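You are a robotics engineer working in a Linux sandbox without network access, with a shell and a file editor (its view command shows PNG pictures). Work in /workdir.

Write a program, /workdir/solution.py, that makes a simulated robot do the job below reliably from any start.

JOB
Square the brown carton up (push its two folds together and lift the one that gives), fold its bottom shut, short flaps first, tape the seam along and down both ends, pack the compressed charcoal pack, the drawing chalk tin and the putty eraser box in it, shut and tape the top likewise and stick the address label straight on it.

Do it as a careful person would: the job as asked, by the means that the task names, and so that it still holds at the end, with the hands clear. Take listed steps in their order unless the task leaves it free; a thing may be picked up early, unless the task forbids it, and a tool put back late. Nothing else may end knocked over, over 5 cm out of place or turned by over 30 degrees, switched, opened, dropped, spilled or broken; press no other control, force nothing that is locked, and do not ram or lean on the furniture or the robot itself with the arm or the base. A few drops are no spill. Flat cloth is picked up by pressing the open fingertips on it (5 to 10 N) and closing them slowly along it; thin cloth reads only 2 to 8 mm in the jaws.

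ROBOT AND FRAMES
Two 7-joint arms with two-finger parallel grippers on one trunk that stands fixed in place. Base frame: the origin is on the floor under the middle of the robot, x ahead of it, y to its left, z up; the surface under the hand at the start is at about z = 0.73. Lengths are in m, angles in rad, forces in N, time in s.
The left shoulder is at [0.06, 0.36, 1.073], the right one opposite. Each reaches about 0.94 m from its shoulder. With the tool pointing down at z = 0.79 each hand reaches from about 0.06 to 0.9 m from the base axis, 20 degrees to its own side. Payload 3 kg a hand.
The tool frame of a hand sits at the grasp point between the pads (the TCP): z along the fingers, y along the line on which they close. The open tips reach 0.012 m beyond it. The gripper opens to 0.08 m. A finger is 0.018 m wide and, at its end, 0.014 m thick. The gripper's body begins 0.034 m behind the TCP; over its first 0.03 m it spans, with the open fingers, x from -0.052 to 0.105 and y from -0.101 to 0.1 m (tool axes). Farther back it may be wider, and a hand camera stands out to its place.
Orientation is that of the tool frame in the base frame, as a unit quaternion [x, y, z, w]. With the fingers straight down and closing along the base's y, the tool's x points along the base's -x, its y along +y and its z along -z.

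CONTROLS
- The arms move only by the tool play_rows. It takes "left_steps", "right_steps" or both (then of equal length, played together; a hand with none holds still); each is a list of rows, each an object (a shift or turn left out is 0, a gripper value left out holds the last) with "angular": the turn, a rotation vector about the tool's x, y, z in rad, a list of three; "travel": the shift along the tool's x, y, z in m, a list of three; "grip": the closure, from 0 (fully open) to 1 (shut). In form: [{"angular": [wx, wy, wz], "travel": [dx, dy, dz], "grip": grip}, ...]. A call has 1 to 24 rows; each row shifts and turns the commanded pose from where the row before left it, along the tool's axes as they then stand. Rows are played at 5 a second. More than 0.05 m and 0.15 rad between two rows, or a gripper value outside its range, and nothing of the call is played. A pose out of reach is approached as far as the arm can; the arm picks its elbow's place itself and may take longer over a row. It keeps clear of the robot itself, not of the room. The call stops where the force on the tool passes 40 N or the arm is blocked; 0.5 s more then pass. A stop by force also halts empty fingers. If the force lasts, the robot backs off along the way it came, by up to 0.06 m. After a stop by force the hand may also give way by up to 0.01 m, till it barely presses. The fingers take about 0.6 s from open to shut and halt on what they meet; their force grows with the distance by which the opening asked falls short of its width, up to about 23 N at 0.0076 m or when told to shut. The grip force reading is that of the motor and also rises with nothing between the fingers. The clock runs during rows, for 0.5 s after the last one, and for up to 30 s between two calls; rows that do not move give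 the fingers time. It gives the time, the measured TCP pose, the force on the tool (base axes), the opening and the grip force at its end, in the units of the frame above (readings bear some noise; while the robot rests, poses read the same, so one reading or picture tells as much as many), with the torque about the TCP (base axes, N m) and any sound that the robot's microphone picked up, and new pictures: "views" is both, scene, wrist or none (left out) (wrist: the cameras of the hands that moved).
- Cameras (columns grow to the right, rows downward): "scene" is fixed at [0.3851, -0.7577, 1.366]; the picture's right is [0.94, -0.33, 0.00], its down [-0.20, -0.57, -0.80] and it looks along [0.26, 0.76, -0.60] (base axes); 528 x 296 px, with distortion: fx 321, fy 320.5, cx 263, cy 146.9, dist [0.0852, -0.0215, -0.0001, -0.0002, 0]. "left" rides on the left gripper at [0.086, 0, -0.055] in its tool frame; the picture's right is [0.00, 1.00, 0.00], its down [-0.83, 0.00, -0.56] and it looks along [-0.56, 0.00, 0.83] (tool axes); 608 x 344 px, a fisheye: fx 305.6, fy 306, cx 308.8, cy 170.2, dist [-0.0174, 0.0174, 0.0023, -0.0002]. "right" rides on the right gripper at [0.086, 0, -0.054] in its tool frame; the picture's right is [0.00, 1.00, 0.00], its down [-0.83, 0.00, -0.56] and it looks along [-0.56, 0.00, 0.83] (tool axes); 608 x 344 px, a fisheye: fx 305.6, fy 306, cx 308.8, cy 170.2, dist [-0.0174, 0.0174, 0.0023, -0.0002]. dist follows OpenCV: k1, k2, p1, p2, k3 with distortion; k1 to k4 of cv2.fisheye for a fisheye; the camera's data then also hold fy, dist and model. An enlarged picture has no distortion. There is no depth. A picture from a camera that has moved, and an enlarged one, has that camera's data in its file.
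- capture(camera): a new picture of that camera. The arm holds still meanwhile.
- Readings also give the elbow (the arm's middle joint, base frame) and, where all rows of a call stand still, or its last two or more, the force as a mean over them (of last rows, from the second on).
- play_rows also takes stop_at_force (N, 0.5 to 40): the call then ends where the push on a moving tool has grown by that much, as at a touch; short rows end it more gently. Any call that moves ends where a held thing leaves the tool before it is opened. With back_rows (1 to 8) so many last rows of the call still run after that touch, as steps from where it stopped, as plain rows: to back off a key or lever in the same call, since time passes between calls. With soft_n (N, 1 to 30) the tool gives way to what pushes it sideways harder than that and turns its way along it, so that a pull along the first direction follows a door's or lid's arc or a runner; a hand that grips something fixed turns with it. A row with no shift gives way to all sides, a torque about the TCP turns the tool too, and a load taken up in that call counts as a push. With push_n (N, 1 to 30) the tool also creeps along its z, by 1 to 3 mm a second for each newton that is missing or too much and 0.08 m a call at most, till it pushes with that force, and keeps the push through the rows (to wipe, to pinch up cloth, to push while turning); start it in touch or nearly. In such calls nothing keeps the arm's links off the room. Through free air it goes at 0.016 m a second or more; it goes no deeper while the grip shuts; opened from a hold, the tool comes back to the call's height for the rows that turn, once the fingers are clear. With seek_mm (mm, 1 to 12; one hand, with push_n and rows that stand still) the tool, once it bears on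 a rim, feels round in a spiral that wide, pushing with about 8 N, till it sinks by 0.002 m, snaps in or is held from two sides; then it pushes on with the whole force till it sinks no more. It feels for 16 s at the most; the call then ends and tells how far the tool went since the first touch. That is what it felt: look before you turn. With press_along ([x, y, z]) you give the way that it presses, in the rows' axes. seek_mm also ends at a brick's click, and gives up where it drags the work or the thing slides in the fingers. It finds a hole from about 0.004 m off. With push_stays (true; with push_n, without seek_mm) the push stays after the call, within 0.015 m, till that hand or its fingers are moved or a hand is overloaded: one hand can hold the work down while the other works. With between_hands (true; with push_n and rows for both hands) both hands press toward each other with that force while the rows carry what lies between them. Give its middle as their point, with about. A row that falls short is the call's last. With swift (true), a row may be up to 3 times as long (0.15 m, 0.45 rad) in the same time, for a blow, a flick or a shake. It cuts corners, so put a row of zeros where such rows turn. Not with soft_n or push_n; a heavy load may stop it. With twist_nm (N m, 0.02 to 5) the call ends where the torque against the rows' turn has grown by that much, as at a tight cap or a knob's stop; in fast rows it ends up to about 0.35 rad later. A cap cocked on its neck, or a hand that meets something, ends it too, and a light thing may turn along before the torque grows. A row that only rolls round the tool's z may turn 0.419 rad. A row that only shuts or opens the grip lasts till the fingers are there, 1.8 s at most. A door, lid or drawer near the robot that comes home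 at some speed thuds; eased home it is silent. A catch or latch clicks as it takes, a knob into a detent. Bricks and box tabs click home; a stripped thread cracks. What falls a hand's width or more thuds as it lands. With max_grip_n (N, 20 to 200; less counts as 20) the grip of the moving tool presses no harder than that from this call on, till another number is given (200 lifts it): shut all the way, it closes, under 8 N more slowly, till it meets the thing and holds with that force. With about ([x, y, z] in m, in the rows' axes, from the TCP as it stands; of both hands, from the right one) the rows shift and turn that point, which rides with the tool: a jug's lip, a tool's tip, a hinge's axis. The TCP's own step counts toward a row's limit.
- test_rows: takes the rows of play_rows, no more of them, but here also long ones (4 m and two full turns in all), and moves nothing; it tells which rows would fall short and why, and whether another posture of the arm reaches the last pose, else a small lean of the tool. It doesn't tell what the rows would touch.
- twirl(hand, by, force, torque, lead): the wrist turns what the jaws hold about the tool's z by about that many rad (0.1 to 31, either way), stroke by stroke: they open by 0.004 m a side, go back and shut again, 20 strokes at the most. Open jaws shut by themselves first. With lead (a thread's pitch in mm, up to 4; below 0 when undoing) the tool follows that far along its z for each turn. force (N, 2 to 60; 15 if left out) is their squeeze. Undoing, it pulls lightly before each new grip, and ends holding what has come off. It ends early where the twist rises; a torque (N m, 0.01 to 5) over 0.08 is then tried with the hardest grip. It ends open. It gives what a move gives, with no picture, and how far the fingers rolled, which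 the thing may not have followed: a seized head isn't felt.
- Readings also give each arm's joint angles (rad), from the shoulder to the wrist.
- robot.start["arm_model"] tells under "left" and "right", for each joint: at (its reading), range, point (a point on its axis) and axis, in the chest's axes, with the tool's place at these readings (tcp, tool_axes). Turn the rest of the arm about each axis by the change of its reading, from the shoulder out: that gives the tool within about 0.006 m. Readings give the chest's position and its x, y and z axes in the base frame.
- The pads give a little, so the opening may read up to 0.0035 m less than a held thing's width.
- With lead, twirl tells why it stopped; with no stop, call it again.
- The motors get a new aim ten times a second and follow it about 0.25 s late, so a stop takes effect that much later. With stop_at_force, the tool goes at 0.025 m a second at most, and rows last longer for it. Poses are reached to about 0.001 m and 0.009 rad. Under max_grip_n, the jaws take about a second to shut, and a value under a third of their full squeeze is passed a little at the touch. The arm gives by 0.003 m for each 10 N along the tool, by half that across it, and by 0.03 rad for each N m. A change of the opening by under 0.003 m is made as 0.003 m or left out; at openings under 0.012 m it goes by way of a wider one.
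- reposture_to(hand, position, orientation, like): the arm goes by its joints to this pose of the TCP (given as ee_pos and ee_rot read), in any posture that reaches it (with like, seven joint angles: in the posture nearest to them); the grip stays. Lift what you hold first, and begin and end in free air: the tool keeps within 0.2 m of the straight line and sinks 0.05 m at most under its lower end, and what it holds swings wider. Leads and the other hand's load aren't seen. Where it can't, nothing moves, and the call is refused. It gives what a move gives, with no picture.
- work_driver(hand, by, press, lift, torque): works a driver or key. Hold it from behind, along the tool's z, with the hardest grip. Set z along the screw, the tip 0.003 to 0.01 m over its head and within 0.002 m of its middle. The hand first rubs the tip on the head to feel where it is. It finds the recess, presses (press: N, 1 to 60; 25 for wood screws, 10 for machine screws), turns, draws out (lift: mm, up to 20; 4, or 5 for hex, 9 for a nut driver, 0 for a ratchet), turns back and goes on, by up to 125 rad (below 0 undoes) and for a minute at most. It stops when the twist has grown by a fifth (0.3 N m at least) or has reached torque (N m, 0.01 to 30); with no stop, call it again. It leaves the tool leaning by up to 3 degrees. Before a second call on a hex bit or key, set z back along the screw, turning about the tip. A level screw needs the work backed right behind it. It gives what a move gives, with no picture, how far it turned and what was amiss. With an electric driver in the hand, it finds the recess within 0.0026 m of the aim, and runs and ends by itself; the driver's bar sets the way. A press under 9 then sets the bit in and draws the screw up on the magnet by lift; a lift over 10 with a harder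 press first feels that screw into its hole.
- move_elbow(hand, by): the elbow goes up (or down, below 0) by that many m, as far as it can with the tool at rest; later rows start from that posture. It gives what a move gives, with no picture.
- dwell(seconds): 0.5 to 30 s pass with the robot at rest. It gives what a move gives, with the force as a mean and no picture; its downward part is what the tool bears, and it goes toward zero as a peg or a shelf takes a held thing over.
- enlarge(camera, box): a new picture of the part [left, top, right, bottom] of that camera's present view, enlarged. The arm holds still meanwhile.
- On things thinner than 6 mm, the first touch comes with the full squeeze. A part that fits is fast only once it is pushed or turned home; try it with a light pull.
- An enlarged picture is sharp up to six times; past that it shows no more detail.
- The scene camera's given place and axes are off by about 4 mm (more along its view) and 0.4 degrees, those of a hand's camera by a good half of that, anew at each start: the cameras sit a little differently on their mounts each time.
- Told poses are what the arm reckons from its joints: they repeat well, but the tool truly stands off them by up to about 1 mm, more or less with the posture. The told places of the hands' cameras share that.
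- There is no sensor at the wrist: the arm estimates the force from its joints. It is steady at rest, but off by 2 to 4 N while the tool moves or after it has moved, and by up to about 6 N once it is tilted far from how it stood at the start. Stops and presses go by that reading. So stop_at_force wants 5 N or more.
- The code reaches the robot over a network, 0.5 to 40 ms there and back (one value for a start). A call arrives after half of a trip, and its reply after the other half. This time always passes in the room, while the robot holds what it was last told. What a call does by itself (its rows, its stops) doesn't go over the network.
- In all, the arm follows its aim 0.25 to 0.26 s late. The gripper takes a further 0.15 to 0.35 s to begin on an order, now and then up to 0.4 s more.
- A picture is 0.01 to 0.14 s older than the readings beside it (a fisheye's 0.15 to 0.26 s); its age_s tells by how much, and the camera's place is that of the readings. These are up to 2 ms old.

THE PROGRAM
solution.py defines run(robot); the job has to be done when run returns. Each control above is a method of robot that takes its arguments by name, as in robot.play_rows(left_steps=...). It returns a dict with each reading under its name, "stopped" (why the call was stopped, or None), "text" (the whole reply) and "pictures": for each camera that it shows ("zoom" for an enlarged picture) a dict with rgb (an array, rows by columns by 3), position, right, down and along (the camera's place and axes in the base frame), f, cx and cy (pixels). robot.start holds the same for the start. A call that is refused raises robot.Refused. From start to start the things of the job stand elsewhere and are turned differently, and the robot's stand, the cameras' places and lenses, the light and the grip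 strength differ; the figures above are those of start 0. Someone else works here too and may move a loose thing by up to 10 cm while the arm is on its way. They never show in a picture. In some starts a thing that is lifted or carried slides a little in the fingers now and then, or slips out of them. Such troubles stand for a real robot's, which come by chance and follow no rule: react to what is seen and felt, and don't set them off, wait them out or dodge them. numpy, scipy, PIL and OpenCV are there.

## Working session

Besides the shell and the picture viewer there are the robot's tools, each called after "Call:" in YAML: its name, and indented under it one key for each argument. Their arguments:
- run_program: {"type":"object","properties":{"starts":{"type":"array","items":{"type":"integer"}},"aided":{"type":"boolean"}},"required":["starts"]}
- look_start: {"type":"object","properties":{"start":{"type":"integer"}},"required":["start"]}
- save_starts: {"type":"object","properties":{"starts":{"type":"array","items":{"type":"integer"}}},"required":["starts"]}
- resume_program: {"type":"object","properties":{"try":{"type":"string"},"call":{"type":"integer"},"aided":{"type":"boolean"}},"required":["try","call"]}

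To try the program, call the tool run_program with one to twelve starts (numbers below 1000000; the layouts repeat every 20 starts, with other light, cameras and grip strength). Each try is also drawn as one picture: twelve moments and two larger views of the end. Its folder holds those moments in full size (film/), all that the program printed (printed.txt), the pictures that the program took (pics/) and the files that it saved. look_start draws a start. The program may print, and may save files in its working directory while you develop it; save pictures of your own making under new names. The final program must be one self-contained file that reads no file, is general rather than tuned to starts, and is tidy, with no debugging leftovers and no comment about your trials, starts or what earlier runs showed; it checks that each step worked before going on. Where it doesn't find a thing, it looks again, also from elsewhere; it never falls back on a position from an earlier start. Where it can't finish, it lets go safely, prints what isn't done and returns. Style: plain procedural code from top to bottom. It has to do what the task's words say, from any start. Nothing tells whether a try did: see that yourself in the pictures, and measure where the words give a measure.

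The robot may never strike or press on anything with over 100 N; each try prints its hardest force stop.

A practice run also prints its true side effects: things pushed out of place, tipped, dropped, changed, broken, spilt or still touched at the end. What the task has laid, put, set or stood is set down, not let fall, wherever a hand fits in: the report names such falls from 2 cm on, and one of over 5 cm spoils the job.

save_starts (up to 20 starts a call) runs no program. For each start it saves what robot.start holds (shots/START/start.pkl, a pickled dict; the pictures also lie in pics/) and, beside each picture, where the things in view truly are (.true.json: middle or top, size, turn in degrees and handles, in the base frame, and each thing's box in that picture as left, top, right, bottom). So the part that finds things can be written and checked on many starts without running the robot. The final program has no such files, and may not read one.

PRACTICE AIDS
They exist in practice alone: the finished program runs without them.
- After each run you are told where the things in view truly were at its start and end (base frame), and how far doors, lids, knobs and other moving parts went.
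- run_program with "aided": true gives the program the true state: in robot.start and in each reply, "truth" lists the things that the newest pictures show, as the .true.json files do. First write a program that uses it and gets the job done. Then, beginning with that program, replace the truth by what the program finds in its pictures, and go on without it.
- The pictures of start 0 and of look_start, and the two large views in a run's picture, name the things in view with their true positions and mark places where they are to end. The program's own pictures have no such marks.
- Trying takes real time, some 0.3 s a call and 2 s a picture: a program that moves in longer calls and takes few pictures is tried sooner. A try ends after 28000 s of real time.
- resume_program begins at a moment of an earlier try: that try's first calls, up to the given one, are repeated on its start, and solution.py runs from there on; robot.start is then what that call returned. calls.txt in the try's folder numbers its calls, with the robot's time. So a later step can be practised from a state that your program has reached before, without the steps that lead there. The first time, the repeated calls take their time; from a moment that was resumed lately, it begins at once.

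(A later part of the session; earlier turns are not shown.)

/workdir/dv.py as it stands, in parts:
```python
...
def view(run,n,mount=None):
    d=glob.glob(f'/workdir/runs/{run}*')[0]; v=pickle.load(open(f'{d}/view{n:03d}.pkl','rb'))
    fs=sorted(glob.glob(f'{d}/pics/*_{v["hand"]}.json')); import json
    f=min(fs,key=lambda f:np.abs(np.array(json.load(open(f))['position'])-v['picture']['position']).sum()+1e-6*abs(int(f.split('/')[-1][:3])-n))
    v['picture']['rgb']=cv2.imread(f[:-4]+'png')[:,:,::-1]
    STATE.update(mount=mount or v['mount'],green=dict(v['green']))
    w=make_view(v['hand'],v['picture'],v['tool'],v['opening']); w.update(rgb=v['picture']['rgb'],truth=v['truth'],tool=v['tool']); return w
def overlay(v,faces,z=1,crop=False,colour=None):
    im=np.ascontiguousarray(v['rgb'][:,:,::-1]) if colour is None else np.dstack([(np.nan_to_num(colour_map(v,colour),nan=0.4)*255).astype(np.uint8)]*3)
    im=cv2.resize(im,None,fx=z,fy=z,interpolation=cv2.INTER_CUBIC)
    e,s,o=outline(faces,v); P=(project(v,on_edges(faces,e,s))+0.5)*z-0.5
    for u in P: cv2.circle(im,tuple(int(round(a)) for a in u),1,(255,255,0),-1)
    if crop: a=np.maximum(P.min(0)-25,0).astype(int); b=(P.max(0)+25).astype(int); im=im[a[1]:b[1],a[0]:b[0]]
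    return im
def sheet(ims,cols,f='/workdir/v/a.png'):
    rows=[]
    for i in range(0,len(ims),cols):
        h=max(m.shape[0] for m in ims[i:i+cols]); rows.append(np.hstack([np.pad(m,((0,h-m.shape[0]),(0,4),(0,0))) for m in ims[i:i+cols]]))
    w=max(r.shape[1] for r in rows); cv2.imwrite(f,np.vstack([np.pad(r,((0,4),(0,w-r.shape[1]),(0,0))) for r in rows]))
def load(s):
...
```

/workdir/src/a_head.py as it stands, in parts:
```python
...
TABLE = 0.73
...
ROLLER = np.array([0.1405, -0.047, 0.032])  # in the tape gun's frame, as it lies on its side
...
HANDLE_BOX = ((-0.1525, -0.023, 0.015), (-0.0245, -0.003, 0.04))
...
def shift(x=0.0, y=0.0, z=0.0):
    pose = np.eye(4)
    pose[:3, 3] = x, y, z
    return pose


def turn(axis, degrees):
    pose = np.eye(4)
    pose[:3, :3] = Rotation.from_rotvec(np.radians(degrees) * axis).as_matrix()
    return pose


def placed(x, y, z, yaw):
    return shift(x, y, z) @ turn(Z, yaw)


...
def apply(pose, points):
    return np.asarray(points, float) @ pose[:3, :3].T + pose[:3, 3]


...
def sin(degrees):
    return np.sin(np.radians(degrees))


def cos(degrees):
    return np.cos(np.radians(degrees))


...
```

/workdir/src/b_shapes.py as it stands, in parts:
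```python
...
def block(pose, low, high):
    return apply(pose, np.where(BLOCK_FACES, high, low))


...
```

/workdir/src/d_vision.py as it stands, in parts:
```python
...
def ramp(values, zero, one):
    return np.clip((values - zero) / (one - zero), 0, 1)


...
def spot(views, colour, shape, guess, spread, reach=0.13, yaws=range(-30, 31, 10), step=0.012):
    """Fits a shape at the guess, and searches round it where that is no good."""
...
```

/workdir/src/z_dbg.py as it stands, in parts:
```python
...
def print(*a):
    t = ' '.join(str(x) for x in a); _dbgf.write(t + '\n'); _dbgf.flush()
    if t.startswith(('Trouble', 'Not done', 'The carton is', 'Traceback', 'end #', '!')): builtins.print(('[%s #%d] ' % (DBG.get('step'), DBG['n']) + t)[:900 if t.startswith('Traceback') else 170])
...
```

```bash
cd /workdir && cat kin.py | head -40; grep -h places runs/07*/dbg.txt | sort | uniq | head -30; for d in runs/07[0-9]_*; do echo $d $(grep -h places $d/dbg.txt | cut -c1-140); done | awk 'NF>2' | sort -t t -k3 | tail -25
```

```text
import numpy as np, cam
from scipy.spatial.transform import Rotation as Rot
st=cam.load('/workdir/shots/14/start.pkl'); M=st['arm_model']; CH=np.array(st['chest position'])
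def rot(a,t):
    K=np.array([[0,-a[2],a[1]],[a[2],0,-a[0]],[-a[1],a[0],0]]); return np.eye(3)+np.sin(t)*K+(1-np.cos(t))*K@K
def fk(h,q):
    m=M[h]; R=np.eye(3); t=np.zeros(3); P=[];A=[]
    for i in range(7):
        a=np.array(m['axis'][i]); a/=np.linalg.norm(a); p=np.array(m['point'][i])
        P.append(R@p+t+CH); A.append(R@a)
        Q=rot(a,q[i]-m['at'][i]); t=t+R@(p-Q@p); R=R@Q
    return R@np.array(m['tcp'])+t+CH, R@np.array(m['tool_axes']).T, np.array(P), np.array(A)
def ik(h,p,R,q,n=40):
    rg=np.array(M[h]['range']); mid=rg.mean(1); half=(rg[:,1]-rg[:,0])/2; q=np.array(q,float)
    for k in range(n):
        t,Q,P,A=fk(h,q); e=np.r_[p-t,0.3*Rot.from_matrix(R@Q.T).as_rotvec()]
        J=np.vstack([np.cross(A,t-P).T,0.3*A.T]); Ji=J.T@np.linalg.inv(J@J.T+1e-4*np.eye(6))
        u=(q-mid)/half; g=-0.3*u**5-0.02*(q-np.array(M[h]['at']))*np.array([0,0,1,0,0,0,0])
        d=Ji@e+((np.eye(7)-Ji@J)@g if k<n-6 else 0); d*=min(1,0.2/(np.abs(d).max()+1e-9))
        q=np.clip(q+d,rg[:,0],rg[:,1])
    t,Q,P,A=fk(h,q)
    return q,np.linalg.norm(p-t)+0.3*Rot.from_matrix(R@Q.T).magnitude(),np.minimum(q-rg[:,0],rg[:,1]-q).min()
def follow(h,poses,q=None,show=True):
    q=np.array(M[h]['at']) if q is None else q; p0,R0,_,_=fk(h,q); worst=0; mm=9
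    for p,R in poses:
        rv=Rot.from_matrix(R0.T@R).as_rotvec(); n=int(max(np.linalg.norm(p-p0)/0.08,np.linalg.norm(rv)/0.25))+1
        for i in range(1,n+1): q,e,m=ik(h,p0+(p-p0)*i/n,R0@Rot.from_rotvec(rv*i/n).as_matrix(),q,14 if i<n else 30)
        p0,R0=p,R; worst=max(worst,e); mm=min(mm,m)
        if show: P=fk(h,q)[2]; print(h[0],p.round(2),'err %.3f marg %.2f'%(e,m),q.round(2),'wrist',P[4].round(2),'elb',P[3].round(2))
    return q,worst,mm
  places {'flat': (0.62, -0.235), 'folding': (0.59, -0.16), 'taping': (0.62, -0.17), 'turned': (0.56, -0.22), 'aside': (0.57, -0.66)}
  places {'flat': (0.62, -0.235), 'folding': (0.59, -0.16), 'taping': (0.62, -0.17), 'turned': (0.575, -0.22), 'aside': (0.62, -0.66)}
  places {'flat': (0.62, -0.305), 'folding': (0.59, -0.16), 'taping': (0.62, -0.21), 'turned': (0.56, -0.285), 'aside': (0.57, -0.725)}
  places {'flat': (0.62, -0.305), 'folding': (0.59, -0.16), 'taping': (0.62, -0.21), 'turned': (0.57, -0.285), 'aside': (0.615, -0.725)}
  places {'flat': (0.62, -0.31), 'folding': (0.59, -0.16), 'taping': (0.62, -0.215), 'turned': (0.57, -0.29), 'aside': (0.615, -0.73)}
  places {'flat': (0.62, -0.315), 'folding': (0.59, -0.16), 'taping': (0.62, -0.22), 'turned': (0.56, -0.295), 'aside': (0.57, -0.735)}
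  places {'flat': (0.62, -0.335), 'folding': (0.59, -0.18), 'taping': (0.62, -0.24), 'turned': (0.57, -0.315), 'aside': (0.615, -0.755)}
  places {'flat': (0.63, -0.255), 'folding': (0.59, -0.16), 'taping': (0.62, -0.17), 'turned': (0.62, -0.235), 'aside': (0.665, -0.675)}
  places {'flat': (0.63, -0.335), 'folding': (0.59, -0.18), 'taping': (0.62, -0.24), 'turned': (0.62, -0.315), 'aside': (0.665, -0.755)}
  places {'flat': (0.685, -0.26), 'folding': (0.62, -0.16), 'taping': (0.655, -0.17), 'turned': (0.675, -0.24), 'aside': (0.72, -0.68)}
runs/075_start10 places {'flat': (0.62, -0.305), 'folding': (0.59, -0.16), 'taping': (0.62, -0.21), 'turned': (0.57, -0.285), 'aside': (0.615, -0.725)}
runs/071_start11 places {'flat': (0.62, -0.335), 'folding': (0.59, -0.18), 'taping': (0.62, -0.24), 'turned': (0.57, -0.315), 'aside': (0.615, -0.755)}
runs/071_start2 places {'flat': (0.685, -0.26), 'folding': (0.62, -0.16), 'taping': (0.655, -0.17), 'turned': (0.675, -0.24), 'aside': (0.72, -0.68)}
runs/074_start2 places {'flat': (0.685, -0.26), 'folding': (0.62, -0.16), 'taping': (0.655, -0.17), 'turned': (0.675, -0.24), 'aside': (0.72, -0.68)}
runs/075_start2 places {'flat': (0.685, -0.26), 'folding': (0.62, -0.16), 'taping': (0.655, -0.17), 'turned': (0.675, -0.24), 'aside': (0.72, -0.68)}
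runs/075_start3 places {'flat': (0.62, -0.305), 'folding': (0.59, -0.16), 'taping': (0.62, -0.21), 'turned': (0.56, -0.285), 'aside': (0.57, -0.725)}
runs/075_start4 places {'flat': (0.62, -0.235), 'folding': (0.59, -0.16), 'taping': (0.62, -0.17), 'turned': (0.56, -0.22), 'aside': (0.57, -0.66)}
runs/075_start5 places {'flat': (0.63, -0.255), 'folding': (0.59, -0.16), 'taping': (0.62, -0.17), 'turned': (0.62, -0.235), 'aside': (0.665, -0.675)}
runs/071_start6 places {'flat': (0.62, -0.31), 'folding': (0.59, -0.16), 'taping': (0.62, -0.215), 'turned': (0.57, -0.29), 'aside': (0.615, -0.73)}
runs/074_start6 places {'flat': (0.62, -0.31), 'folding': (0.59, -0.16), 'taping': (0.62, -0.215), 'turned': (0.57, -0.29), 'aside': (0.615, -0.73)}
runs/071_start7 places {'flat': (0.62, -0.315), 'folding': (0.59, -0.16), 'taping': (0.62, -0.22), 'turned': (0.56, -0.295), 'aside': (0.57, -0.735)}
runs/074_start7 places {'flat': (0.62, -0.315), 'folding': (0.59, -0.16), 'taping': (0.62, -0.22), 'turned': (0.56, -0.295), 'aside': (0.57, -0.735)}
runs/075_start7 places {'flat': (0.62, -0.315), 'folding': (0.59, -0.16), 'taping': (0.62, -0.22), 'turned': (0.56, -0.295), 'aside': (0.57, -0.735)}
runs/071_start8 places {'flat': (0.63, -0.335), 'folding': (0.59, -0.18), 'taping': (0.62, -0.24), 'turned': (0.62, -0.315), 'aside': (0.665, -0.755)}
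runs/075_start8 places {'flat': (0.63, -0.335), 'folding': (0.59, -0.18), 'taping': (0.62, -0.24), 'turned': (0.62, -0.315), 'aside': (0.665, -0.755)}
runs/071_start9 places {'flat': (0.62, -0.235), 'folding': (0.59, -0.16), 'taping': (0.62, -0.17), 'turned': (0.575, -0.22), 'aside': (0.62, -0.66)}
runs/075_start9 places {'flat': (0.62, -0.235), 'folding': (0.59, -0.16), 'taping': (0.62, -0.17), 'turned': (0.575, -0.22), 'aside': (0.62, -0.66)}grep: runs/070_start14/dbg.txt: No such file or directory
```

```bash
cd /workdir && grep -n -E "==|Trouble|PRESS|SHARES|#" runs/075_start3/dbg.txt | cut -c1-200 | head -70; cat runs/075_start3/printed.txt | tail -5
```

```text
1:== 0 find the carton  #0 t0
7:== 1 put the tape gun aside  #11 t13
9:== 2 lay the flat carton out  #22 t36
12:== 3 square the carton up  #36 t58
14:== 4 stand the carton on end  #56 t102
17:== 5 fold the bottom's short flaps  #73 t131
20:== 6 fold the bottom's long flaps  #93 t169
24:== 7 tape the bottom  #115 t213
26:   #126 roll:926 heard: rip
27:PRESS 0.118 4.6 0.0219 36.7
28:   #127 roll:926 heard: rip, rip
29:   #132 roll:926 heard: rip
30:   #136 roll:926 heard: rip, rip, rip
31:   #137 roll:926 heard: rip, rip
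32:   #138 roll:926 heard: rip
33:PRESS -0.118 5.9 0.0219 37.2
34:   #139 roll:926 heard: rip
35:   #141 roll:926 heard: snap
37:SHARES [np.float64(1.0), np.float64(1.0)]
38:== 8 turn the carton over  #154 t292
40:== 9 open the top  #169 t323
44:== 10 pack the charcoal pack  #193 t371
53:== 11 pack the chalk tin  #209 t401
58:== 12 pack the eraser box  #224 t427
61:   #235 travel:389 stopped in row 3 (left hand): the held thing left the tool; the commanded pose is now the measured one
62:Trouble: stopped in row 3 (left hand): the held thing left the tool; the commanded pose is now the measured one
66:== 13 fold the top's short flaps  #252 t469
69:== 14 fold the top's long flaps  #270 t507
73:== 15 tape the top  #292 t556
75:   #305 roll:926 heard: rip
76:PRESS 0.118 5.8 0.0221 37.2
77:   #306 roll:926 heard: rip, rip
78:   #311 roll:926 heard: rip
79:   #313 tape_seam:979 heard: rip
80:   #315 roll:926 heard: rip, rip, rip
81:   #316 roll:926 heard: rip
82:   #317 roll:926 heard: rip
83:PRESS -0.118 2.6 0.0219 36.7
84:PRESS -0.11599999999999999 4.6 0.0219 36.7
85:   #319 roll:926 heard: rip, snap, rip
86:   #321 roll:926 heard: snap
88:SHARES [np.float64(1.0), np.float64(1.0)]
89:== 16 stick the label on  #334 t638
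94:== 17 take the hands clear  #365 t691
96:end #366 t695 cpu 14
[12 #235] Trouble: stopped in row 3 (left hand): the held thing left the tool; the commanded pose is now the measured one
[17 #366] The carton is packed, taped and labelled.
[17 #366] end #366 t695 cpu 14
```

```bash
cd /workdir && ./lg 075_start7 108 135 | cut -c1-260; ./lg 075_start4 108 170 | cut -c1-200
```

```text
108 t190 straighten:371| R[0.4687,-0.3698,1.1678] F[1.1,-0.4,0.0] o0.0402 | lbf=89 lw=88 rbf=89 c[0.619,-0.302,0.856] y0 t90 | 
109 t192 repo straighten:373| R[0.4688,-0.3699,1.1676] F[-0.5,-1.0,1.8] o0.0402 | lbf=89 lw=88 rbf=89 c[0.619,-0.302,0.856] y0 t90 | 
110 t195 travel:389| L[0.6253,-0.0853,1.0016] F[-0.6,-0.9,0.3] o0.0720 R[0.6216,-0.3589,1.0015] F[1.5,1.1,2.4] o0.0723 | lbf=89 lw=88 rbf=89 c[0.619,-0.302,0.856] y0 t90 | 
111 t201 fold_long_flaps:904| L[0.625,-0.1873,0.9288] F[0.8,4.5,5.2] o0.0720 R[0.6236,-0.2573,0.9291] F[1.3,-4.6,5.6] o0.0720 | bbf=79 fbf=78 lbf=89 lw=88 rbf=90 c[0.619,-0.304,0.856] y-1 t90 | 
112 t202 fold_long_flaps:904| L[0.6249,-0.1907,0.9194] F[2.2,3.8,6.6] o0.0720 R[0.6236,-0.2544,0.919] F[0.1,-2.7,6.7] o0.0723 | bbf=90 fbf=90 lbf=90 lw=88 rbf=90 c[0.619,-0.304,0.856] y-1 t90 | 
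113 t210 dwel fold_long_flaps:905| L[0.6248,-0.191,0.9192] F[2.3,3.7,6.3] o0.0720 R[0.6236,-0.2543,0.9188] F[0.3,-3.2,6.5] o0.0723 | bbf=90 fbf=90 lbf=90 lw=88 rbf=90 c[0.619,-0.304,0.856] y-1 t90 | 
114 t212 fold_long_flaps:906| L[0.6237,-0.1566,0.9605] F[-0.3,0.3,-0.5] o0.0720 R[0.6219,-0.2876,0.9614] F[2.5,1.1,0.3] o0.0723 | bbf=53 fbf=53 lbf=89 lw=88 rbf=89 c[0.618,-0.303,0.856] y-1 t90 | 
115 t215 travel:389| L[0.4718,-0.0708,1.1671] F[-1.1,0.7,-0.5] o0.0720 R[0.4724,-0.3729,1.1683] F[0.0,0.1,-0.9] o0.0723 | bbf=53 fbf=53 lbf=89 lw=88 rbf=89 c[0.618,-0.303,0.856] y-1 t90 | 
118 t219 travel:389| L[0.5656,-0.2213,0.9811] F[0.4,-0.6,1.4] o0.0639 R[0.4799,-0.5798,1.0992] F[-1.0,-0.4,0.2] o0.0642 | bbf=53 fbf=53 lbf=89 lw=88 rbf=89 c[0.618,-0.303,0.856] y-1 t90 | 
119 t221 tape_seam:968| L[0.5669,-0.2208,0.9193] F[-0.8,1.5,10.6] o0.0630 | bbf=90 fbf=89 lbf=90 lw=88 rbf=90 c[0.618,-0.303,0.856] y-1 t90 | 
120 t224 travel:389| R[0.5273,-0.7477,0.9288] F[0.5,-0.6,-0.4] o0.0561 | bbf=90 fbf=90 lbf=90 lw=88 rbf=90 c[0.618,-0.303,0.856] y-1 t90 | 
122 t225 take_gun:707| R[0.529,-0.7467,0.8136] F[-0.3,-0.6,-0.1] o0.0561 | bbf=90 fbf=90 lbf=90 lw=88 rbf=90 c[0.618,-0.303,0.856] y-1 t90 | 
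123 t228 take_gun:708| R[0.5289,-0.7465,0.7572] F[-0.3,-1.7,0.0] o0.0561 | bbf=90 fbf=90 lbf=90 lw=88 rbf=90 c[0.618,-0.303,0.856] y-1 t90 | 
124 t230 set_jaws:352| R[0.5285,-0.7462,0.7572] F[-1.4,-1.0,-0.3] o0.0219 | bbf=90 fbf=90 lbf=90 lw=88 rbf=90 c[0.618,-0.303,0.856] y-1 t90 | 
125 t231 take_gun:711| R[0.529,-0.7463,0.7771] F[0.3,0.3,-4.5] o0.0219 | bbf=90 fbf=90 lbf=90 lw=88 rbf=90 c[0.618,-0.303,0.856] y-1 t90 | 
126 t236 tape_seam:971| R[0.6732,-0.4206,1.118] F[1.7,1.0,-3.2] o0.0219 | bbf=90 fbf=90 lbf=90 lw=88 rbf=90 c[0.618,-0.303,0.856] y-1 t90 | 
127 t238 roll:926| R[0.7376,-0.338,1.119] F[1.2,1.1,1.6] o0.0000 | bbf=85 fbf=85 lbf=90 lw=88 rbf=90 c[0.618,-0.304,0.856] y-1 t90 | heard: thud stopped in row 4 (right hand): the held thing left the tool
128 t238 let_go:1181| L[0.5543,-0.2203,0.9461] F[-0.4,0.3,1.4] o0.0642 R[0.7367,-0.3683,1.1179] F[1.7,2.2,2.3] o0.0000 | bbf=61 fbf=62 lbf=89 lw=88 rbf=89 c[0.608,-0.303,0.856] y-1 t90 | 
129 t244 travel:389| L[0.4804,0.1599,1.1048] F[1.8,0.0,1.2] o0.0639 R[0.4806,-0.5803,1.0991] F[1.0,-1.0,1.0] o0.0000 | bbf=53 fbf=53 lbf=89 lw=88 c[0.608,-0.303,0.856] y-1 t90 | 
130 t248 travel:389| L[0.5656,-0.2202,0.9787] F[0.8,-0.1,-0.1] o0.0639 R[0.4803,-0.5806,1.0995] F[0.4,-0.2,0.2] o0.0636 | bbf=53 fbf=53 lbf=89 lw=88 rbf=89 c[0.608,-0.303,0.856] y-1 t90 | 
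131 t250 tape_seam:968| L[0.5667,-0.2212,0.9194] F[0.4,1.3,10.3] o0.0630 | bbf=90 fbf=89 lbf=90 lw=88 rbf=90 c[0.608,-0.303,0.856] y-1 t90 | 
132 t253 travel:389| R[0.6948,-0.3502,0.9284] F[1.4,-1.5,0.6] o0.0555 | bbf=90 fbf=90 lbf=90 lw=88 rbf=90 c[0.608,-0.303,0.856] y-1 t90 | 
134 t256 travel:389| R[0.6649,-0.3385,1.0288] F[1.8,-0.4,1.5] o0.0555 | bbf=90 fbf=90 lbf=90 lw=88 rbf=90 c[0.608,-0.303,0.856] y-1 t90 | 
108 t205 travel:389| L[0.4723,-0.0185,1.1674] F[0.7,-0.8,-0.6] o0.0718 R[0.4719,-0.3221,1.1673] F[1.1,-0.6,0.7] o0.0722 | bbf=53 fbf=53 lbf=89 lw=88 rbf=91 c[0.619,-0.252,0.856] y0 t90 | 
111 t209 travel:389| L[0.5656,-0.1689,0.9798] F[0.8,-1.5,-0.6] o0.0638 R[0.4807,-0.5797,1.1011] F[0.5,0.4,1.4] o0.0642 | bbf=53 fbf=53 lbf=89 lw=88 rbf=91 c[0.619,-0.252,0.856] y0 t90 | 
112 t211 tape_seam:968| L[0.5657,-0.1705,0.9194] F[-0.4,0.1,9.5] o0.0631 | bbf=90 fbf=90 lbf=90 lw=88 rbf=91 c[0.618,-0.252,0.856] y0 t90 | 
113 t214 travel:389| R[0.5277,-0.6735,0.9285] F[-0.4,0.1,0.6] o0.0562 | bbf=90 fbf=90 lbf=90 lw=88 rbf=91 c[0.618,-0.252,0.856] y0 t90 | 
115 t215 take_gun:707| R[0.5303,-0.6692,0.8139] F[0.4,0.8,1.3] o0.0562 | bbf=90 fbf=90 lbf=90 lw=88 rbf=91 c[0.618,-0.252,0.856] y0 t90 | 
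116 t218 take_gun:708| R[0.5297,-0.6703,0.7578] F[1.2,0.7,1.1] o0.0562 | bbf=90 fbf=90 lbf=90 lw=88 rbf=91 c[0.618,-0.252,0.856] y0 t90 | 
117 t220 set_jaws:352| R[0.5293,-0.6704,0.7582] F[1.5,0.5,0.7] o0.0220 | bbf=90 fbf=90 lbf=90 lw=88 rbf=91 c[0.618,-0.252,0.856] y0 t90 | 
118 t221 take_gun:711| R[0.5291,-0.6694,0.7777] F[1.4,-1.1,-4.4] o0.0220 | bbf=90 fbf=90 lbf=90 lw=88 rbf=91 c[0.618,-0.252,0.856] y0 t90 | 
119 t226 tape_seam:971| R[0.6739,-0.3676,1.1196] F[-0.7,-0.3,-3.7] o0.0236 | bbf=90 fbf=90 lbf=90 lw=88 rbf=91 c[0.618,-0.252,0.856] y0 t90 | 
120 t229 roll:926| R[0.7922,-0.1682,1.046] F[0.3,1.1,3.5] o0.0239 | bbf=90 fbf=90 lbf=90 lw=88 rbf=91 c[0.619,-0.252,0.856] y0 t90 | 
121 t230 roll:926| R[0.7756,-0.1686,1.0458] F[1.0,1.7,2.6] o0.0239 | bbf=90 fbf=90 lbf=90 lw=88 rbf=91 c[0.619,-0.252,0.856] y0 t90 | 
122 t231 roll:926| R[0.7732,-0.1684,1.0453] F[0.6,0.1,3.5] o0.0239 | bbf=90 fbf=90 lbf=90 lw=88 rbf=91 c[0.619,-0.252,0.856] y0 t90 | 
123 t232 roll:926| R[0.7716,-0.1681,1.0454] F[0.8,0.1,2.7] o0.0239 | bbf=90 fbf=90 lbf=90 lw=88 rbf=91 c[0.619,-0.252,0.856] y0 t90 | 
124 t233 roll:926| R[0.7692,-0.1684,1.0458] F[1.1,0.4,3.4] o0.0239 | bbf=90 fbf=90 lbf=90 lw=88 rbf=91 c[0.619,-0.252,0.856] y0 t90 | 
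125 t236 roll:926| R[0.7601,-0.1681,1.1051] F[0.6,0.7,-4.1] o0.0239 | bbf=90 fbf=90 lbf=90 lw=88 rbf=91 c[0.619,-0.252,0.856] y0 t90 | 
126 t237 roll:926| R[0.7599,-0.168,1.1023] F[0.0,1.2,-4.2] o0.0239 | bbf=90 fbf=90 lbf=90 lw=88 rbf=91 c[0.619,-0.252,0.856] y0 t90 | 
127 t238 roll:926| R[0.7598,-0.1681,1.1003] F[0.1,0.2,-3.5] o0.0239 | bbf=90 fbf=90 lbf=90 lw=88 rbf=91 c[0.619,-0.252,0.856] y0 t90 | 
128 t239 roll:926| R[0.7596,-0.168,1.0988] F[-0.5,-0.9,-3.1] o0.0239 | bbf=90 fbf=90 lbf=90 lw=88 rbf=91 c[0.619,-0.252,0.856] y0 t90 | 
129 t240 roll:926| R[0.7604,-0.1679,1.0968] F[-0.7,-0.7,-2.3] o0.0239 | bbf=90 fbf=90 lbf=90 lw=88 rbf=91 c[0.619,-0.252,0.856] y0 t90 | 
130 t241 roll:926| R[0.7603,-0.168,1.0955] F[-0.8,-0.9,-2.5] o0.0239 | bbf=90 fbf=90 lbf=90 lw=88 rbf=91 c[0.619,-0.252,0.856] y0 t90 | 
131 t242 roll:926| R[0.7602,-0.1684,1.0936] F[-0.1,-1.5,-2.5] o0.0239 | bbf=90 fbf=90 lbf=90 lw=88 rbf=91 c[0.619,-0.252,0.856] y0 t90 | 
132 t242 roll:926| R[0.7604,-0.1683,1.093] F[-0.2,-1.3,-2.3] o0.0239 | bbf=90 fbf=90 lbf=90 lw=88 rbf=91 c[0.619,-0.252,0.856] y0 t90 | 
133 t243 roll:926| R[0.7599,-0.1684,1.091] F[0.3,-0.3,-2.2] o0.0239 | bbf=90 fbf=90 lbf=90 lw=88 rbf=91 c[0.619,-0.252,0.856] y0 t90 | 
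134 t244 roll:926| R[0.7601,-0.1682,1.0891] F[0.4,-0.4,-3.4] o0.0239 | bbf=90 fbf=90 lbf=90 lw=88 rbf=91 c[0.619,-0.252,0.856] y0 t90 | 
135 t245 roll:926| R[0.7598,-0.1683,1.0888] F[0.2,0.1,-3.5] o0.0239 | bbf=90 fbf=90 lbf=90 lw=88 rbf=91 c[0.619,-0.252,0.856] y0 t90 | 
136 t247 let_go:1174| R[0.7594,-0.1682,1.1686] F[0.1,1.0,-5.0] o0.0239 | bbf=90 fbf=90 lbf=90 lw=88 rbf=91 c[0.619,-0.252,0.856] y0 t90 | 
137 t252 travel:389| R[0.5286,-0.6722,0.779] F[1.3,-0.4,2.5] o0.0239 | bbf=90 fbf=90 lbf=90 lw=88 rbf=91 c[0.619,-0.252,0.856] y0 t90 | 
138 t253 lay_gun:717| R[0.5284,-0.6721,0.7789] F[0.5,-0.4,1.4] o0.0239 | bbf=86 fbf=86 lbf=90 lw=88 rbf=91 c[0.619,-0.252,0.856] y0 t90 | stopped in row 1 (right hand): the force on the tool changed b
139 t254 set_jaws:352| R[0.5283,-0.6721,0.7791] F[1.2,-0.6,1.5] o0.0559 | bbf=86 fbf=86 lbf=90 lw=88 rbf=91 c[0.619,-0.253,0.856] y0 t90 | 
140 t255 lay_gun:721| R[0.5278,-0.6716,0.9275] F[0.7,-0.4,-0.7] o0.0559 | bbf=86 fbf=86 lbf=90 lw=88 rbf=91 c[0.619,-0.253,0.856] y0 t90 | 
141 t256 let_go:1181| L[0.5534,-0.1702,0.9466] F[0.8,-2.1,0.0] o0.0642 R[0.529,-0.6726,0.9581] F[1.2,0.8,-1.2] o0.0559 | bbf=62 fbf=62 lbf=90 lw=88 rbf=91 c[0.608,-0.252,0.857] y-1 t90 | 
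142 t260 travel:389| L[0.4789,0.1591,1.1038] F[0.6,0.3,-0.1] o0.0638 R[0.4807,-0.5796,1.1003] F[0.6,0.0,1.0] o0.0559 | bbf=53 fbf=53 lbf=90 lw=88 rbf=91 c[0.608,-0.252,0.856] y-1 t90 | 
143 t263 travel:389| L[0.5655,-0.1696,0.9815] F[1.1,0.4,-1.4] o0.0638 R[0.4802,-0.5797,1.0999] F[1.1,0.3,0.9] o0.0638 | bbf=53 fbf=53 lbf=90 lw=88 rbf=91 c[0.608,-0.252,0.856] y-1 t90 | 
144 t265 tape_seam:968| L[0.5655,-0.1705,0.9196] F[-0.6,-1.6,8.9] o0.0631 | bbf=90 fbf=90 lbf=90 lw=88 rbf=91 c[0.608,-0.252,0.856] y-1 t90 | 
145 t268 travel:389| R[0.5284,-0.6717,0.9286] F[0.5,-0.3,0.8] o0.0559 | bbf=90 fbf=90 lbf=90 lw=88 rbf=91 c[0.608,-0.252,0.856] y-1 t90 | 
147 t270 travel:389| R[0.509,-0.6649,0.9273] F[0.8,-0.1,0.5] o0.0559 | bbf=90 fbf=90 lbf=90 lw=88 rbf=91 c[0.608,-0.252,0.856] y-1 t90 | 
149 t271 take_gun:707| R[0.5099,-0.665,0.8143] F[0.4,0.2,-0.3] o0.0559 | bbf=90 fbf=90 lbf=90 lw=88 rbf=91 c[0.608,-0.252,0.856] y-1 t90 | 
150 t274 take_gun:708| R[0.5098,-0.6655,0.7583] F[0.4,0.2,1.3] o0.0559 | bbf=90 fbf=90 lbf=90 lw=88 rbf=91 c[0.608,-0.252,0.856] y-1 t90 | 
151 t276 set_jaws:352| R[0.5094,-0.6654,0.7586] F[-0.1,-0.9,2.2] o0.0220 | bbf=90 fbf=90 lbf=90 lw=88 rbf=91 c[0.608,-0.252,0.856] y-1 t90 | 
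152 t277 take_gun:711| R[0.5098,-0.6646,0.7784] F[1.0,-0.6,-3.7] o0.0220 | bbf=90 fbf=90 lbf=90 lw=88 rbf=91 c[0.608,-0.252,0.856] y-1 t90 | 
153 t282 tape_seam:971| R[0.6747,-0.367,1.1182] F[-0.9,0.4,-4.4] o0.0220 | bbf=90 fbf=90 lbf=90 lw=88 rbf=91 c[0.608,-0.252,0.856] y-1 t90 | 
154 t285 roll:926| R[0.7916,-0.1683,1.0412] F[-0.7,0.2,-3.1] o0.0220 | bbf=90 fbf=90 lbf=90 lw=88 rbf=91 c[0.608,-0.252,0.856] y-1 t90 | 
155 t286 roll:926| R[0.7748,-0.1681,1.042] F[0.0,-0.4,-4.9] o0.0220 | bbf=90 fbf=90 lbf=90 lw=88 rbf=91 c[0.608,-0.252,0.856] y-1 t90 | 
156 t287 roll:926| R[0.7728,-0.1679,1.0415] F[0.4,0.2,-5.1] o0.0220 | bbf=90 fbf=90 lbf=90 lw=88 rbf=91 c[0.608,-0.252,0.856] y-1 t90 | 
157 t288 roll:926| R[0.7716,-0.168,1.041] F[-0.1,1.2,-4.5] o0.0220 | bbf=90 fbf=90 lbf=90 lw=88 rbf=91 c[0.608,-0.252,0.856] y-1 t90 | 
158 t289 roll:926| R[0.7699,-0.1684,1.0417] F[3.8,0.8,-4.0] o0.0220 | bbf=90 fbf=90 lbf=90 lw=88 rbf=91 c[0.608,-0.252,0.856] y-1 t90 | 
159 t292 roll:926| R[0.7598,-0.1681,1.1025] F[0.3,0.2,-3.8] o0.0220 | bbf=90 fbf=90 lbf=90 lw=88 rbf=91 c[0.608,-0.252,0.856] y-1 t90 | 
160 t293 roll:926| R[0.7597,-0.168,1.0996] F[0.2,0.3,-4.1] o0.0220 | bbf=90 fbf=90 lbf=90 lw=88 rbf=91 c[0.608,-0.252,0.856] y-1 t90 | 
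161 t294 roll:926| R[0.7598,-0.1677,1.0979] F[-0.3,0.4,-3.8] o0.0220 | bbf=90 fbf=90 lbf=90 lw=88 rbf=91 c[0.608,-0.252,0.856] y-1 t90 | 
162 t295 roll:926| R[0.7596,-0.1675,1.0963] F[-0.1,0.0,-3.4] o0.0220 | bbf=90 fbf=90 lbf=90 lw=88 rbf=91 c[0.608,-0.252,0.856] y-1 t90 | 
163 t296 roll:926| R[0.7601,-0.168,1.0954] F[-0.2,-0.3,-1.9] o0.0220 | bbf=90 fbf=90 lbf=90 lw=88 rbf=91 c[0.608,-0.252,0.856] y-1 t90 | 
164 t297 roll:926| R[0.7602,-0.168,1.095] F[1.0,-0.4,2.0] o0.0220 | bbf=90 fbf=90 lbf=90 lw=88 rbf=91 c[0.608,-0.252,0.856] y-1 t90 | heard: rip
165 t298 roll:926| R[0.7609,-0.1681,1.0933] F[2.5,0.0,2.9] o0.0220 | bbf=90 fbf=90 lbf=90 lw=88 rbf=91 c[0.608,-0.252,0.856] y-1 t90 | 
166 t300 roll:926| R[0.7194,-0.1676,1.0971] F[8.5,-0.5,7.7] o0.0255 | bbf=90 fbf=90 lbf=90 lw=88 rbf=91 c[0.608,-0.252,0.856] y-1 t90 | 
167 t301 let_go:1174| R[0.7173,-0.1674,1.1722] F[0.2,-0.6,-5.0] o0.0220 | bbf=90 fbf=90 lbf=90 lw=88 rbf=91 c[0.608,-0.252,0.856] y-1 t90 | 
168 t306 travel:389| R[0.5272,-0.6724,0.7779] F[0.8,0.0,-3.5] o0.0220 | bbf=90 fbf=90 lbf=90 lw=88 rbf=91 c[0.608,-0.252,0.856] y-1 t90 | heard: snap
169 t308 lay_gun:717| R[0.5278,-0.6724,0.7592] F[0.3,0.3,1.7] o0.0220 | bbf=90 fbf=90 lbf=90 lw=88 rbf=91 c[0.608,-0.252,0.856] y-1 t90 | 
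170 t309 set_jaws:352| R[0.5275,-0.6726,0.7591] F[0.8,-0.9,-0.3] o0.0559 | bbf=90 fbf=90 lbf=90 lw=88 rbf=91 c[0.608,-0.252,0.856] y-1 t90 | 
```

```bash
cd /workdir && ls runs/075_start7/film runs/071_start11/film runs/071_start6/film | head -50; python3 - <<'EOF'
exec(open('dv.py').read())
import json
names=set()
for s in range(20):
    for f in sorted(glob.glob(f'/workdir/shots/{s}/pics/*.true.json')):
        t=json.load(open(f)); t=t['things'] if isinstance(t,dict) else t
        for a in t:
            if not any(w in a['name'] for w in ('carton','charcoal','chalk','eraser','label','board')): names.add((s,a['name'],tuple(a.get('centre',[])),tuple(a.get('size',[])),a.get('yaw')))
for n in sorted(names): print(n)
EOF
```

```text
runs/071_start11/film:
00_0s.png
01_24s.png
02_35s.png
03_55s.png
04_73s.png
05_88s.png
06_108s.png
07_123s.png
08_154s.png
09_188s.png
10_209s.png
11_247s.png

runs/071_start6/film:
00_0s.png
01_18s.png
02_36s.png
03_48s.png
04_59s.png
05_79s.png
06_91s.png
07_116s.png
08_131s.png
09_146s.png
10_178s.png
11_188s.png

runs/075_start7/film:
00_0s.png
01_19s.png
02_35s.png
03_52s.png
04_71s.png
05_94s.png
06_117s.png
07_142s.png
08_171s.png
09_201s.png
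10_236s.png
11_268s.png
(1, 'red tape gun', (0.611, -0.414, 0.759), (0.307, 0.125, 0.058), 8.0)
(11, 'red tape gun', (0.661, -0.531, 0.759), (0.307, 0.125, 0.058), 23.0)
(15, 'red tape gun', (0.683, -0.516, 0.759), (0.307, 0.125, 0.058), 4.0)
```

View /workdir/runs/075_start7/film.png

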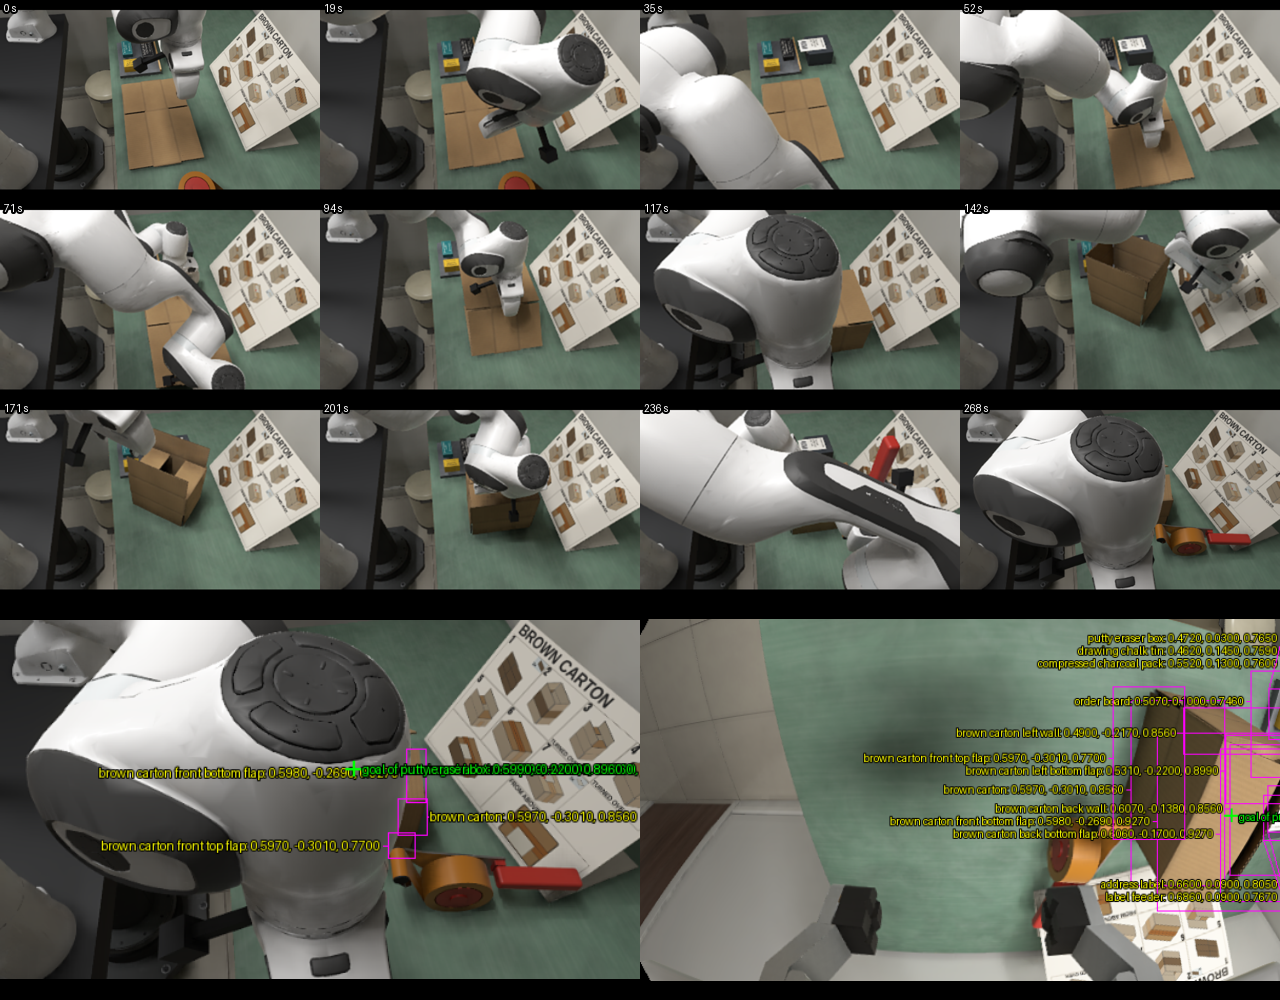

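```bash
cd /workdir && for r in 071_start11 071_start6 072_start6 073_start6 074_start6 074_start7; do echo $r; n=$(grep -n "left the tool" runs/$r/log.txt | head -1 | cut -d: -f2 | cut -d' ' -f1); [ -n "$n" ] && ./lg $r $((n-4)) $n | cut -c1-130,190-260; done; ./lg 075_start3 232 250 | cut -c1-100; grep -A6 "== 12" runs/075_start3/dbg.txt; sed -n 62,66p runs/075_start3/dbg.txt
```

```text
071_start11
105 t207 take_gun:696| R[0.574,-0.7664,0.7578] F[-0.7,0.2,0.1] o0.0562 | bbf=89 fbf=89 lbf=90 lw=88 rbf=90 c[0.619,-0.323,0.856] y
106 t209 set_jaws:340| R[0.5736,-0.7663,0.758] F[-0.1,-0.6,0.1] o0.0220 | bbf=89 fbf=89 lbf=90 lw=88 rbf=90 c[0.619,-0.323,0.856] 
107 t210 take_gun:699| R[0.5737,-0.7659,0.7774] F[0.1,1.3,-3.0] o0.0219 | bbf=89 fbf=89 lbf=90 lw=88 rbf=90 c[0.619,-0.323,0.856] 
108 t215 tape_seam:955| R[0.6746,-0.4376,1.1183] F[-3.3,-2.1,-0.5] o0.0219 | bbf=89 fbf=89 lbf=90 lw=88 rbf=90 c[0.619,-0.323,0.85
109 t217 roll:910| R[0.7425,-0.3441,1.119] F[-3.1,-2.3,2.5] o0.0000 | bbf=84 fbf=84 lbf=90 lw=88 rbf=90 c[0.619,-0.323,0.856] y0 ting left the tool
071_start6
072_start6
073_start6
074_start6
074_start7
81 t146 fold_short_flaps:880| L[0.5089,-0.0882,0.8761] F[-1.0,0.4,5.4] o0.0801 R[0.6705,-0.2241,0.8755] F[0.9,-0.6,6.5] o0.0801 | 
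82 t148 fold_short_flaps:880| L[0.5091,-0.0889,0.8765] F[0.2,-1.2,4.5] o0.0666 R[0.6695,-0.2237,0.8745] F[-1.5,1.8,5.5] o0.0666 | 
83 t149 fold_short_flaps:880| L[0.5096,-0.0888,0.8758] F[2.0,-1.5,3.9] o0.0522 R[0.6693,-0.2233,0.874] F[-1.9,1.8,4.5] o0.0522 | l
84 t150 fold_short_flaps:880| L[0.5094,-0.0885,0.8755] F[3.3,-2.1,2.3] o0.0411 R[0.6701,-0.2228,0.874] F[-2.8,1.4,4.1] o0.0411 | l
85 t152 fold_short_flaps:880| L[0.5108,-0.0892,0.8765] F[1.6,-0.2,1.1] o0.0327 R[0.6705,-0.2243,0.8738] F[-1.0,0.6,1.5] o0.0312 | ed in row 1 (right hand): the held thing left the tool
232 t439 take_goods:1087| L[0.4729,0.0406,0.7825] F[-0.5,-1.8,1.5] o0.0658 | bbf=90 btf=-48 fbf=90 f
233 t440 set_jaws:352| L[0.473,0.0405,0.7826] F[-0.5,-1.7,1.6] o0.0435 | bbf=90 btf=-48 fbf=90 ftf=-
234 t441 take_goods:1090| L[0.4735,0.0403,0.8126] F[0.7,-2.8,-1.2] o0.0435 | bbf=90 btf=-48 fbf=90 f
235 t442 travel:389| L[0.4734,0.0411,0.9318] F[0.9,-1.9,-1.3] o0.0000 | bbf=90 btf=-48 fbf=90 ftf=-4
236 t443 let_go:1181| L[0.477,0.0416,0.9618] F[0.4,-1.7,-0.2] o0.0000 R[0.4792,-0.5805,1.1305] F[-1.
237 t446 travel:389| L[0.4801,0.1597,1.1001] F[-0.5,-3.0,-0.4] o0.0000 R[0.4796,-0.5801,1.0999] F[0.
238 t449 travel:389| L[0.4015,0.0413,1.0284] F[0.5,-3.0,1.3] o0.0000 | bbf=90 btf=-48 ftf=-49 rbf=90
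240 t451 travel:389| L[0.4772,0.0381,0.9036] F[-1.4,-1.7,-0.3] o0.0660 | bbf=90 btf=-48 fbf=90 ftf=-
242 t452 take_goods:1086| L[0.4765,0.0387,0.8071] F[-0.2,-2.6,0.7] o0.0660 | bbf=90 btf=-48 fbf=90 f
243 t454 take_goods:1087| L[0.4766,0.0384,0.7823] F[-0.2,-1.3,-1.0] o0.0660 | bbf=90 btf=-48 fbf=90 
244 t456 set_jaws:352| L[0.4766,0.0384,0.7825] F[0.0,-1.7,-0.9] o0.0435 | bbf=90 btf=-48 fbf=90 ftf=
245 t457 take_goods:1090| L[0.4764,0.0389,0.8122] F[0.8,-1.4,-2.0] o0.0435 | bbf=90 btf=-48 fbf=90 f
246 t461 travel:389| L[0.5952,-0.1586,0.8939] F[0.5,-1.3,-1.6] o0.0430 | bbf=90 btf=-48 fbf=90 ftf=-
247 t463 pack:1108| L[0.5952,-0.1591,0.835] F[-0.7,-3.0,-1.6] o0.0430 | bbf=90 btf=-48 fbf=90 ftf=-4
248 t464 pack:1109| L[0.5957,-0.1587,0.8227] F[0.5,-2.7,-0.5] o0.0430 | bbf=90 btf=-48 fbf=90 ftf=-4
249 t465 set_jaws:352| L[0.5956,-0.1588,0.8228] F[0.2,-2.8,-0.4] o0.0601 | bbf=90 btf=-48 fbf=90 ftf
250 t466 pack:1112| L[0.5944,-0.1584,0.8944] F[0.0,-1.6,-1.7] o0.0601 | bbf=90 btf=-48 fbf=90 ftf=-4
== 12 pack the eraser box  #224 t427
  fit 228 yellow  q1.00 (0.473 0.041 1.7) err -0.1 -2.3 -0.3 
  fit 230 yellow  q1.00 (0.473 0.040 1.2) err -0.2 -2.6 -0.8 
   #235 travel:389 stopped in row 3 (left hand): the held thing left the tool; the commanded pose is now the measured one
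Trouble: stopped in row 3 (left hand): the held thing left the tool; the commanded pose is now the measured one
  fit 239 yellow  q1.00 (0.476 0.039 -0.9) err 0.7 -1.5 0.1 
  fit 241 yellow  q1.00 (0.475 0.038 -0.7) err 0.4 -1.6 0.3 
Trouble: stopped in row 3 (left hand): the held thing left the tool; the commanded pose is now the measured one
  fit 239 yellow  q1.00 (0.476 0.039 -0.9) err 0.7 -1.5 0.1 
  fit 241 yellow  q1.00 (0.475 0.038 -0.7) err 0.4 -1.6 0.3 
  fit 252 yellow  q0.71 (0.596 -0.163 49.4) err 1.9 -3.5 -0.6 
== 13 fold the top's short flaps  #252 t469
```

```bash
cd /workdir && cat > t11.py <<'EOF'
exec(open('dv.py').read())
ROLL=np.array([0.0355,0.0132,0.03])
def drum(centre,radius,half,n=12):
    rim=np.array([[radius*cos(a),radius*sin(a),0] for a in np.linspace(0,360,2*n+1)])
    faces=[[rim[i]-half*Z,rim[i+1]-half*Z,rim[i+1]+half*Z,rim[i]+half*Z] for i in range(2*n)]
    faces+=[np.array([0*Z,*rim[i:i+3]])+s*half*Z for i in range(0,2*n,2) for s in(-1,1)]
    return np.add(faces,centre)
def gframe(x,y,yaw,tilt,pitch,dz=0):
    return placed(x,y,TABLE+dz+0.055*abs(sin(tilt))+0.03*abs(cos(tilt)),yaw)@turn(X,tilt)@turn(Z,pitch)@shift(*-ROLL)
def whole(x,y,yaw,tilt,pitch):
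    P=gframe(x,y,yaw,tilt,pitch)
    return np.concatenate([block(P,*HANDLE_BOX),apply(P,drum(ROLL,0.055,0.024,9)),apply(P,drum(ROLLER,0.012,0.024,3))])
_cm=colour_map
def colour_map(view,colour):
    if colour!='orange': return _cm(view,colour)
    return np.where(view['hidden'],np.nan,ramp(view['red'],0.3,0.55)).astype(np.float32)
if __name__=='__main__':
  ims=[]
  for run,ns in (('075_start7',(121,133,135,137,139)),('071_start11',(119,))):
    for n in ns:
        try: v=view(run,n)
        except Exception as e: print(e); continue
        t=v['truth'].get('red tape gun'); print(n,t and {k:t[k] for k in('centre','yaw','tilt','foot_top_z')}, v['tool'][:3,3])
        best=None; t0=time.time()
        for tilt,pitch in ((0,0),(180,0),(-90,-10),(-90,20),(-90,180)):
            g=(*(t['centre'][:2] if t else (0.75,-0.38)),0,tilt,pitch)
            r=spot([v],'orange',whole,g,(0.03,0.03,20,3,15),0.15,range(-180,180,15),0.012); print('   ',r[0].round(3),round(r[1],2))
            if best is None or r[1]>best[1]: best=r
        print(time.time()-t0)
        ims+=[overlay(v,whole(*best[0])),overlay(v,whole(*best[0]),colour='orange')]
  sheet(ims[:8],2)
EOF
python3 t11.py
```

```text
121 {'centre': [0.566, -0.731, 0.759], 'yaw': 0.0, 'tilt': 0, 'foot_top_z': [0.73, 0.788]} [ 0.5273 -0.7477  0.9288]
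    [ 0.645 -0.722  1.307  5.911 -1.484] 0.39
    [  0.657  -0.725  76.331 194.923  61.305] 0.23
    [  0.629  -0.722  32.348 -69.241 -56.127] 0.42
    [  0.56   -0.721  15.322 -87.29  -40.05 ] 0.41
    [   0.638   -0.747 -180.078  -85.92   191.933] 0.48
2.5440361499786377
133 {'centre': [0.786, -0.404, 0.791], 'yaw': 171.0, 'tilt': 90, 'foot_top_z': [0.722, 0.861]} [ 0.6948 -0.3502  0.9284]
    [   0.896   -0.461 -131.149   -8.215  -52.882] 0.39
    [  0.84   -0.365 171.695 164.13    9.111] 0.26
    [  0.769  -0.402 170.902 -88.455  -6.469] 0.77
    [  0.801  -0.411 -12.871 -95.525  20.01 ] 0.51
    [  0.777  -0.404  -7.275 -90.73  171.41 ] 0.56
2.4979307651519775
135 None [ 0.6649 -0.3385  1.0288]
    [   0.78    -0.44  -175.785  -31.084  -10.696] 0.3
    [   0.793   -0.381 -189.278  163.538   -1.264] 0.24
    [  0.768  -0.403 171.497 -85.716  -8.285] 0.54
    [  0.886  -0.428 -16.421 -91.048  18.27 ] 0.35
    [  0.751  -0.398  -6.568 -91.971 146.67 ] 0.34
2.5091049671173096
137 None [ 0.6805 -0.4064  1.0643]
    [  0.79   -0.411 169.438  45.02    1.785] 0.24
    [  0.818  -0.377 206.325 203.848  45.259] 0.17
    [  0.777  -0.404 171.577 -96.575 -12.834] 0.47
    [  0.88   -0.434 -12.988 -85.863  25.501] 0.28
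    [  0.747  -0.392 -12.038 -80.28  137.368] 0.42
2.4909143447875977
139 None [ 0.6356 -0.2525  1.1543]
    [   0.755   -0.429 -187.329  -34.179   -0.602] 0.4
    [  0.823  -0.398 156.154 151.54  -20.806] 0.23
    [   0.768   -0.391  164.105 -101.751   -9.808] 0.44
    [   0.879   -0.404   -4.311 -101.699   21.904] 0.26
    [  0.747  -0.424   0.731 -76.111 167.925] 0.33
2.406733989715576
119 None [ 0.6854 -0.4133  1.0639]
    [   0.802   -0.339 -180.307   -0.42    -3.601] 0.29
    [   0.795   -0.338 -135.448  201.009   37.758] 0.34
    [   0.815   -0.367 -167.388  -93.295   -8.769] 0.59
    [  0.919  -0.322  21.851 -78.552  11.82 ] 0.48
    [  0.821  -0.361  15.893 -90.234 158.366] 0.3
2.458578586578369
```

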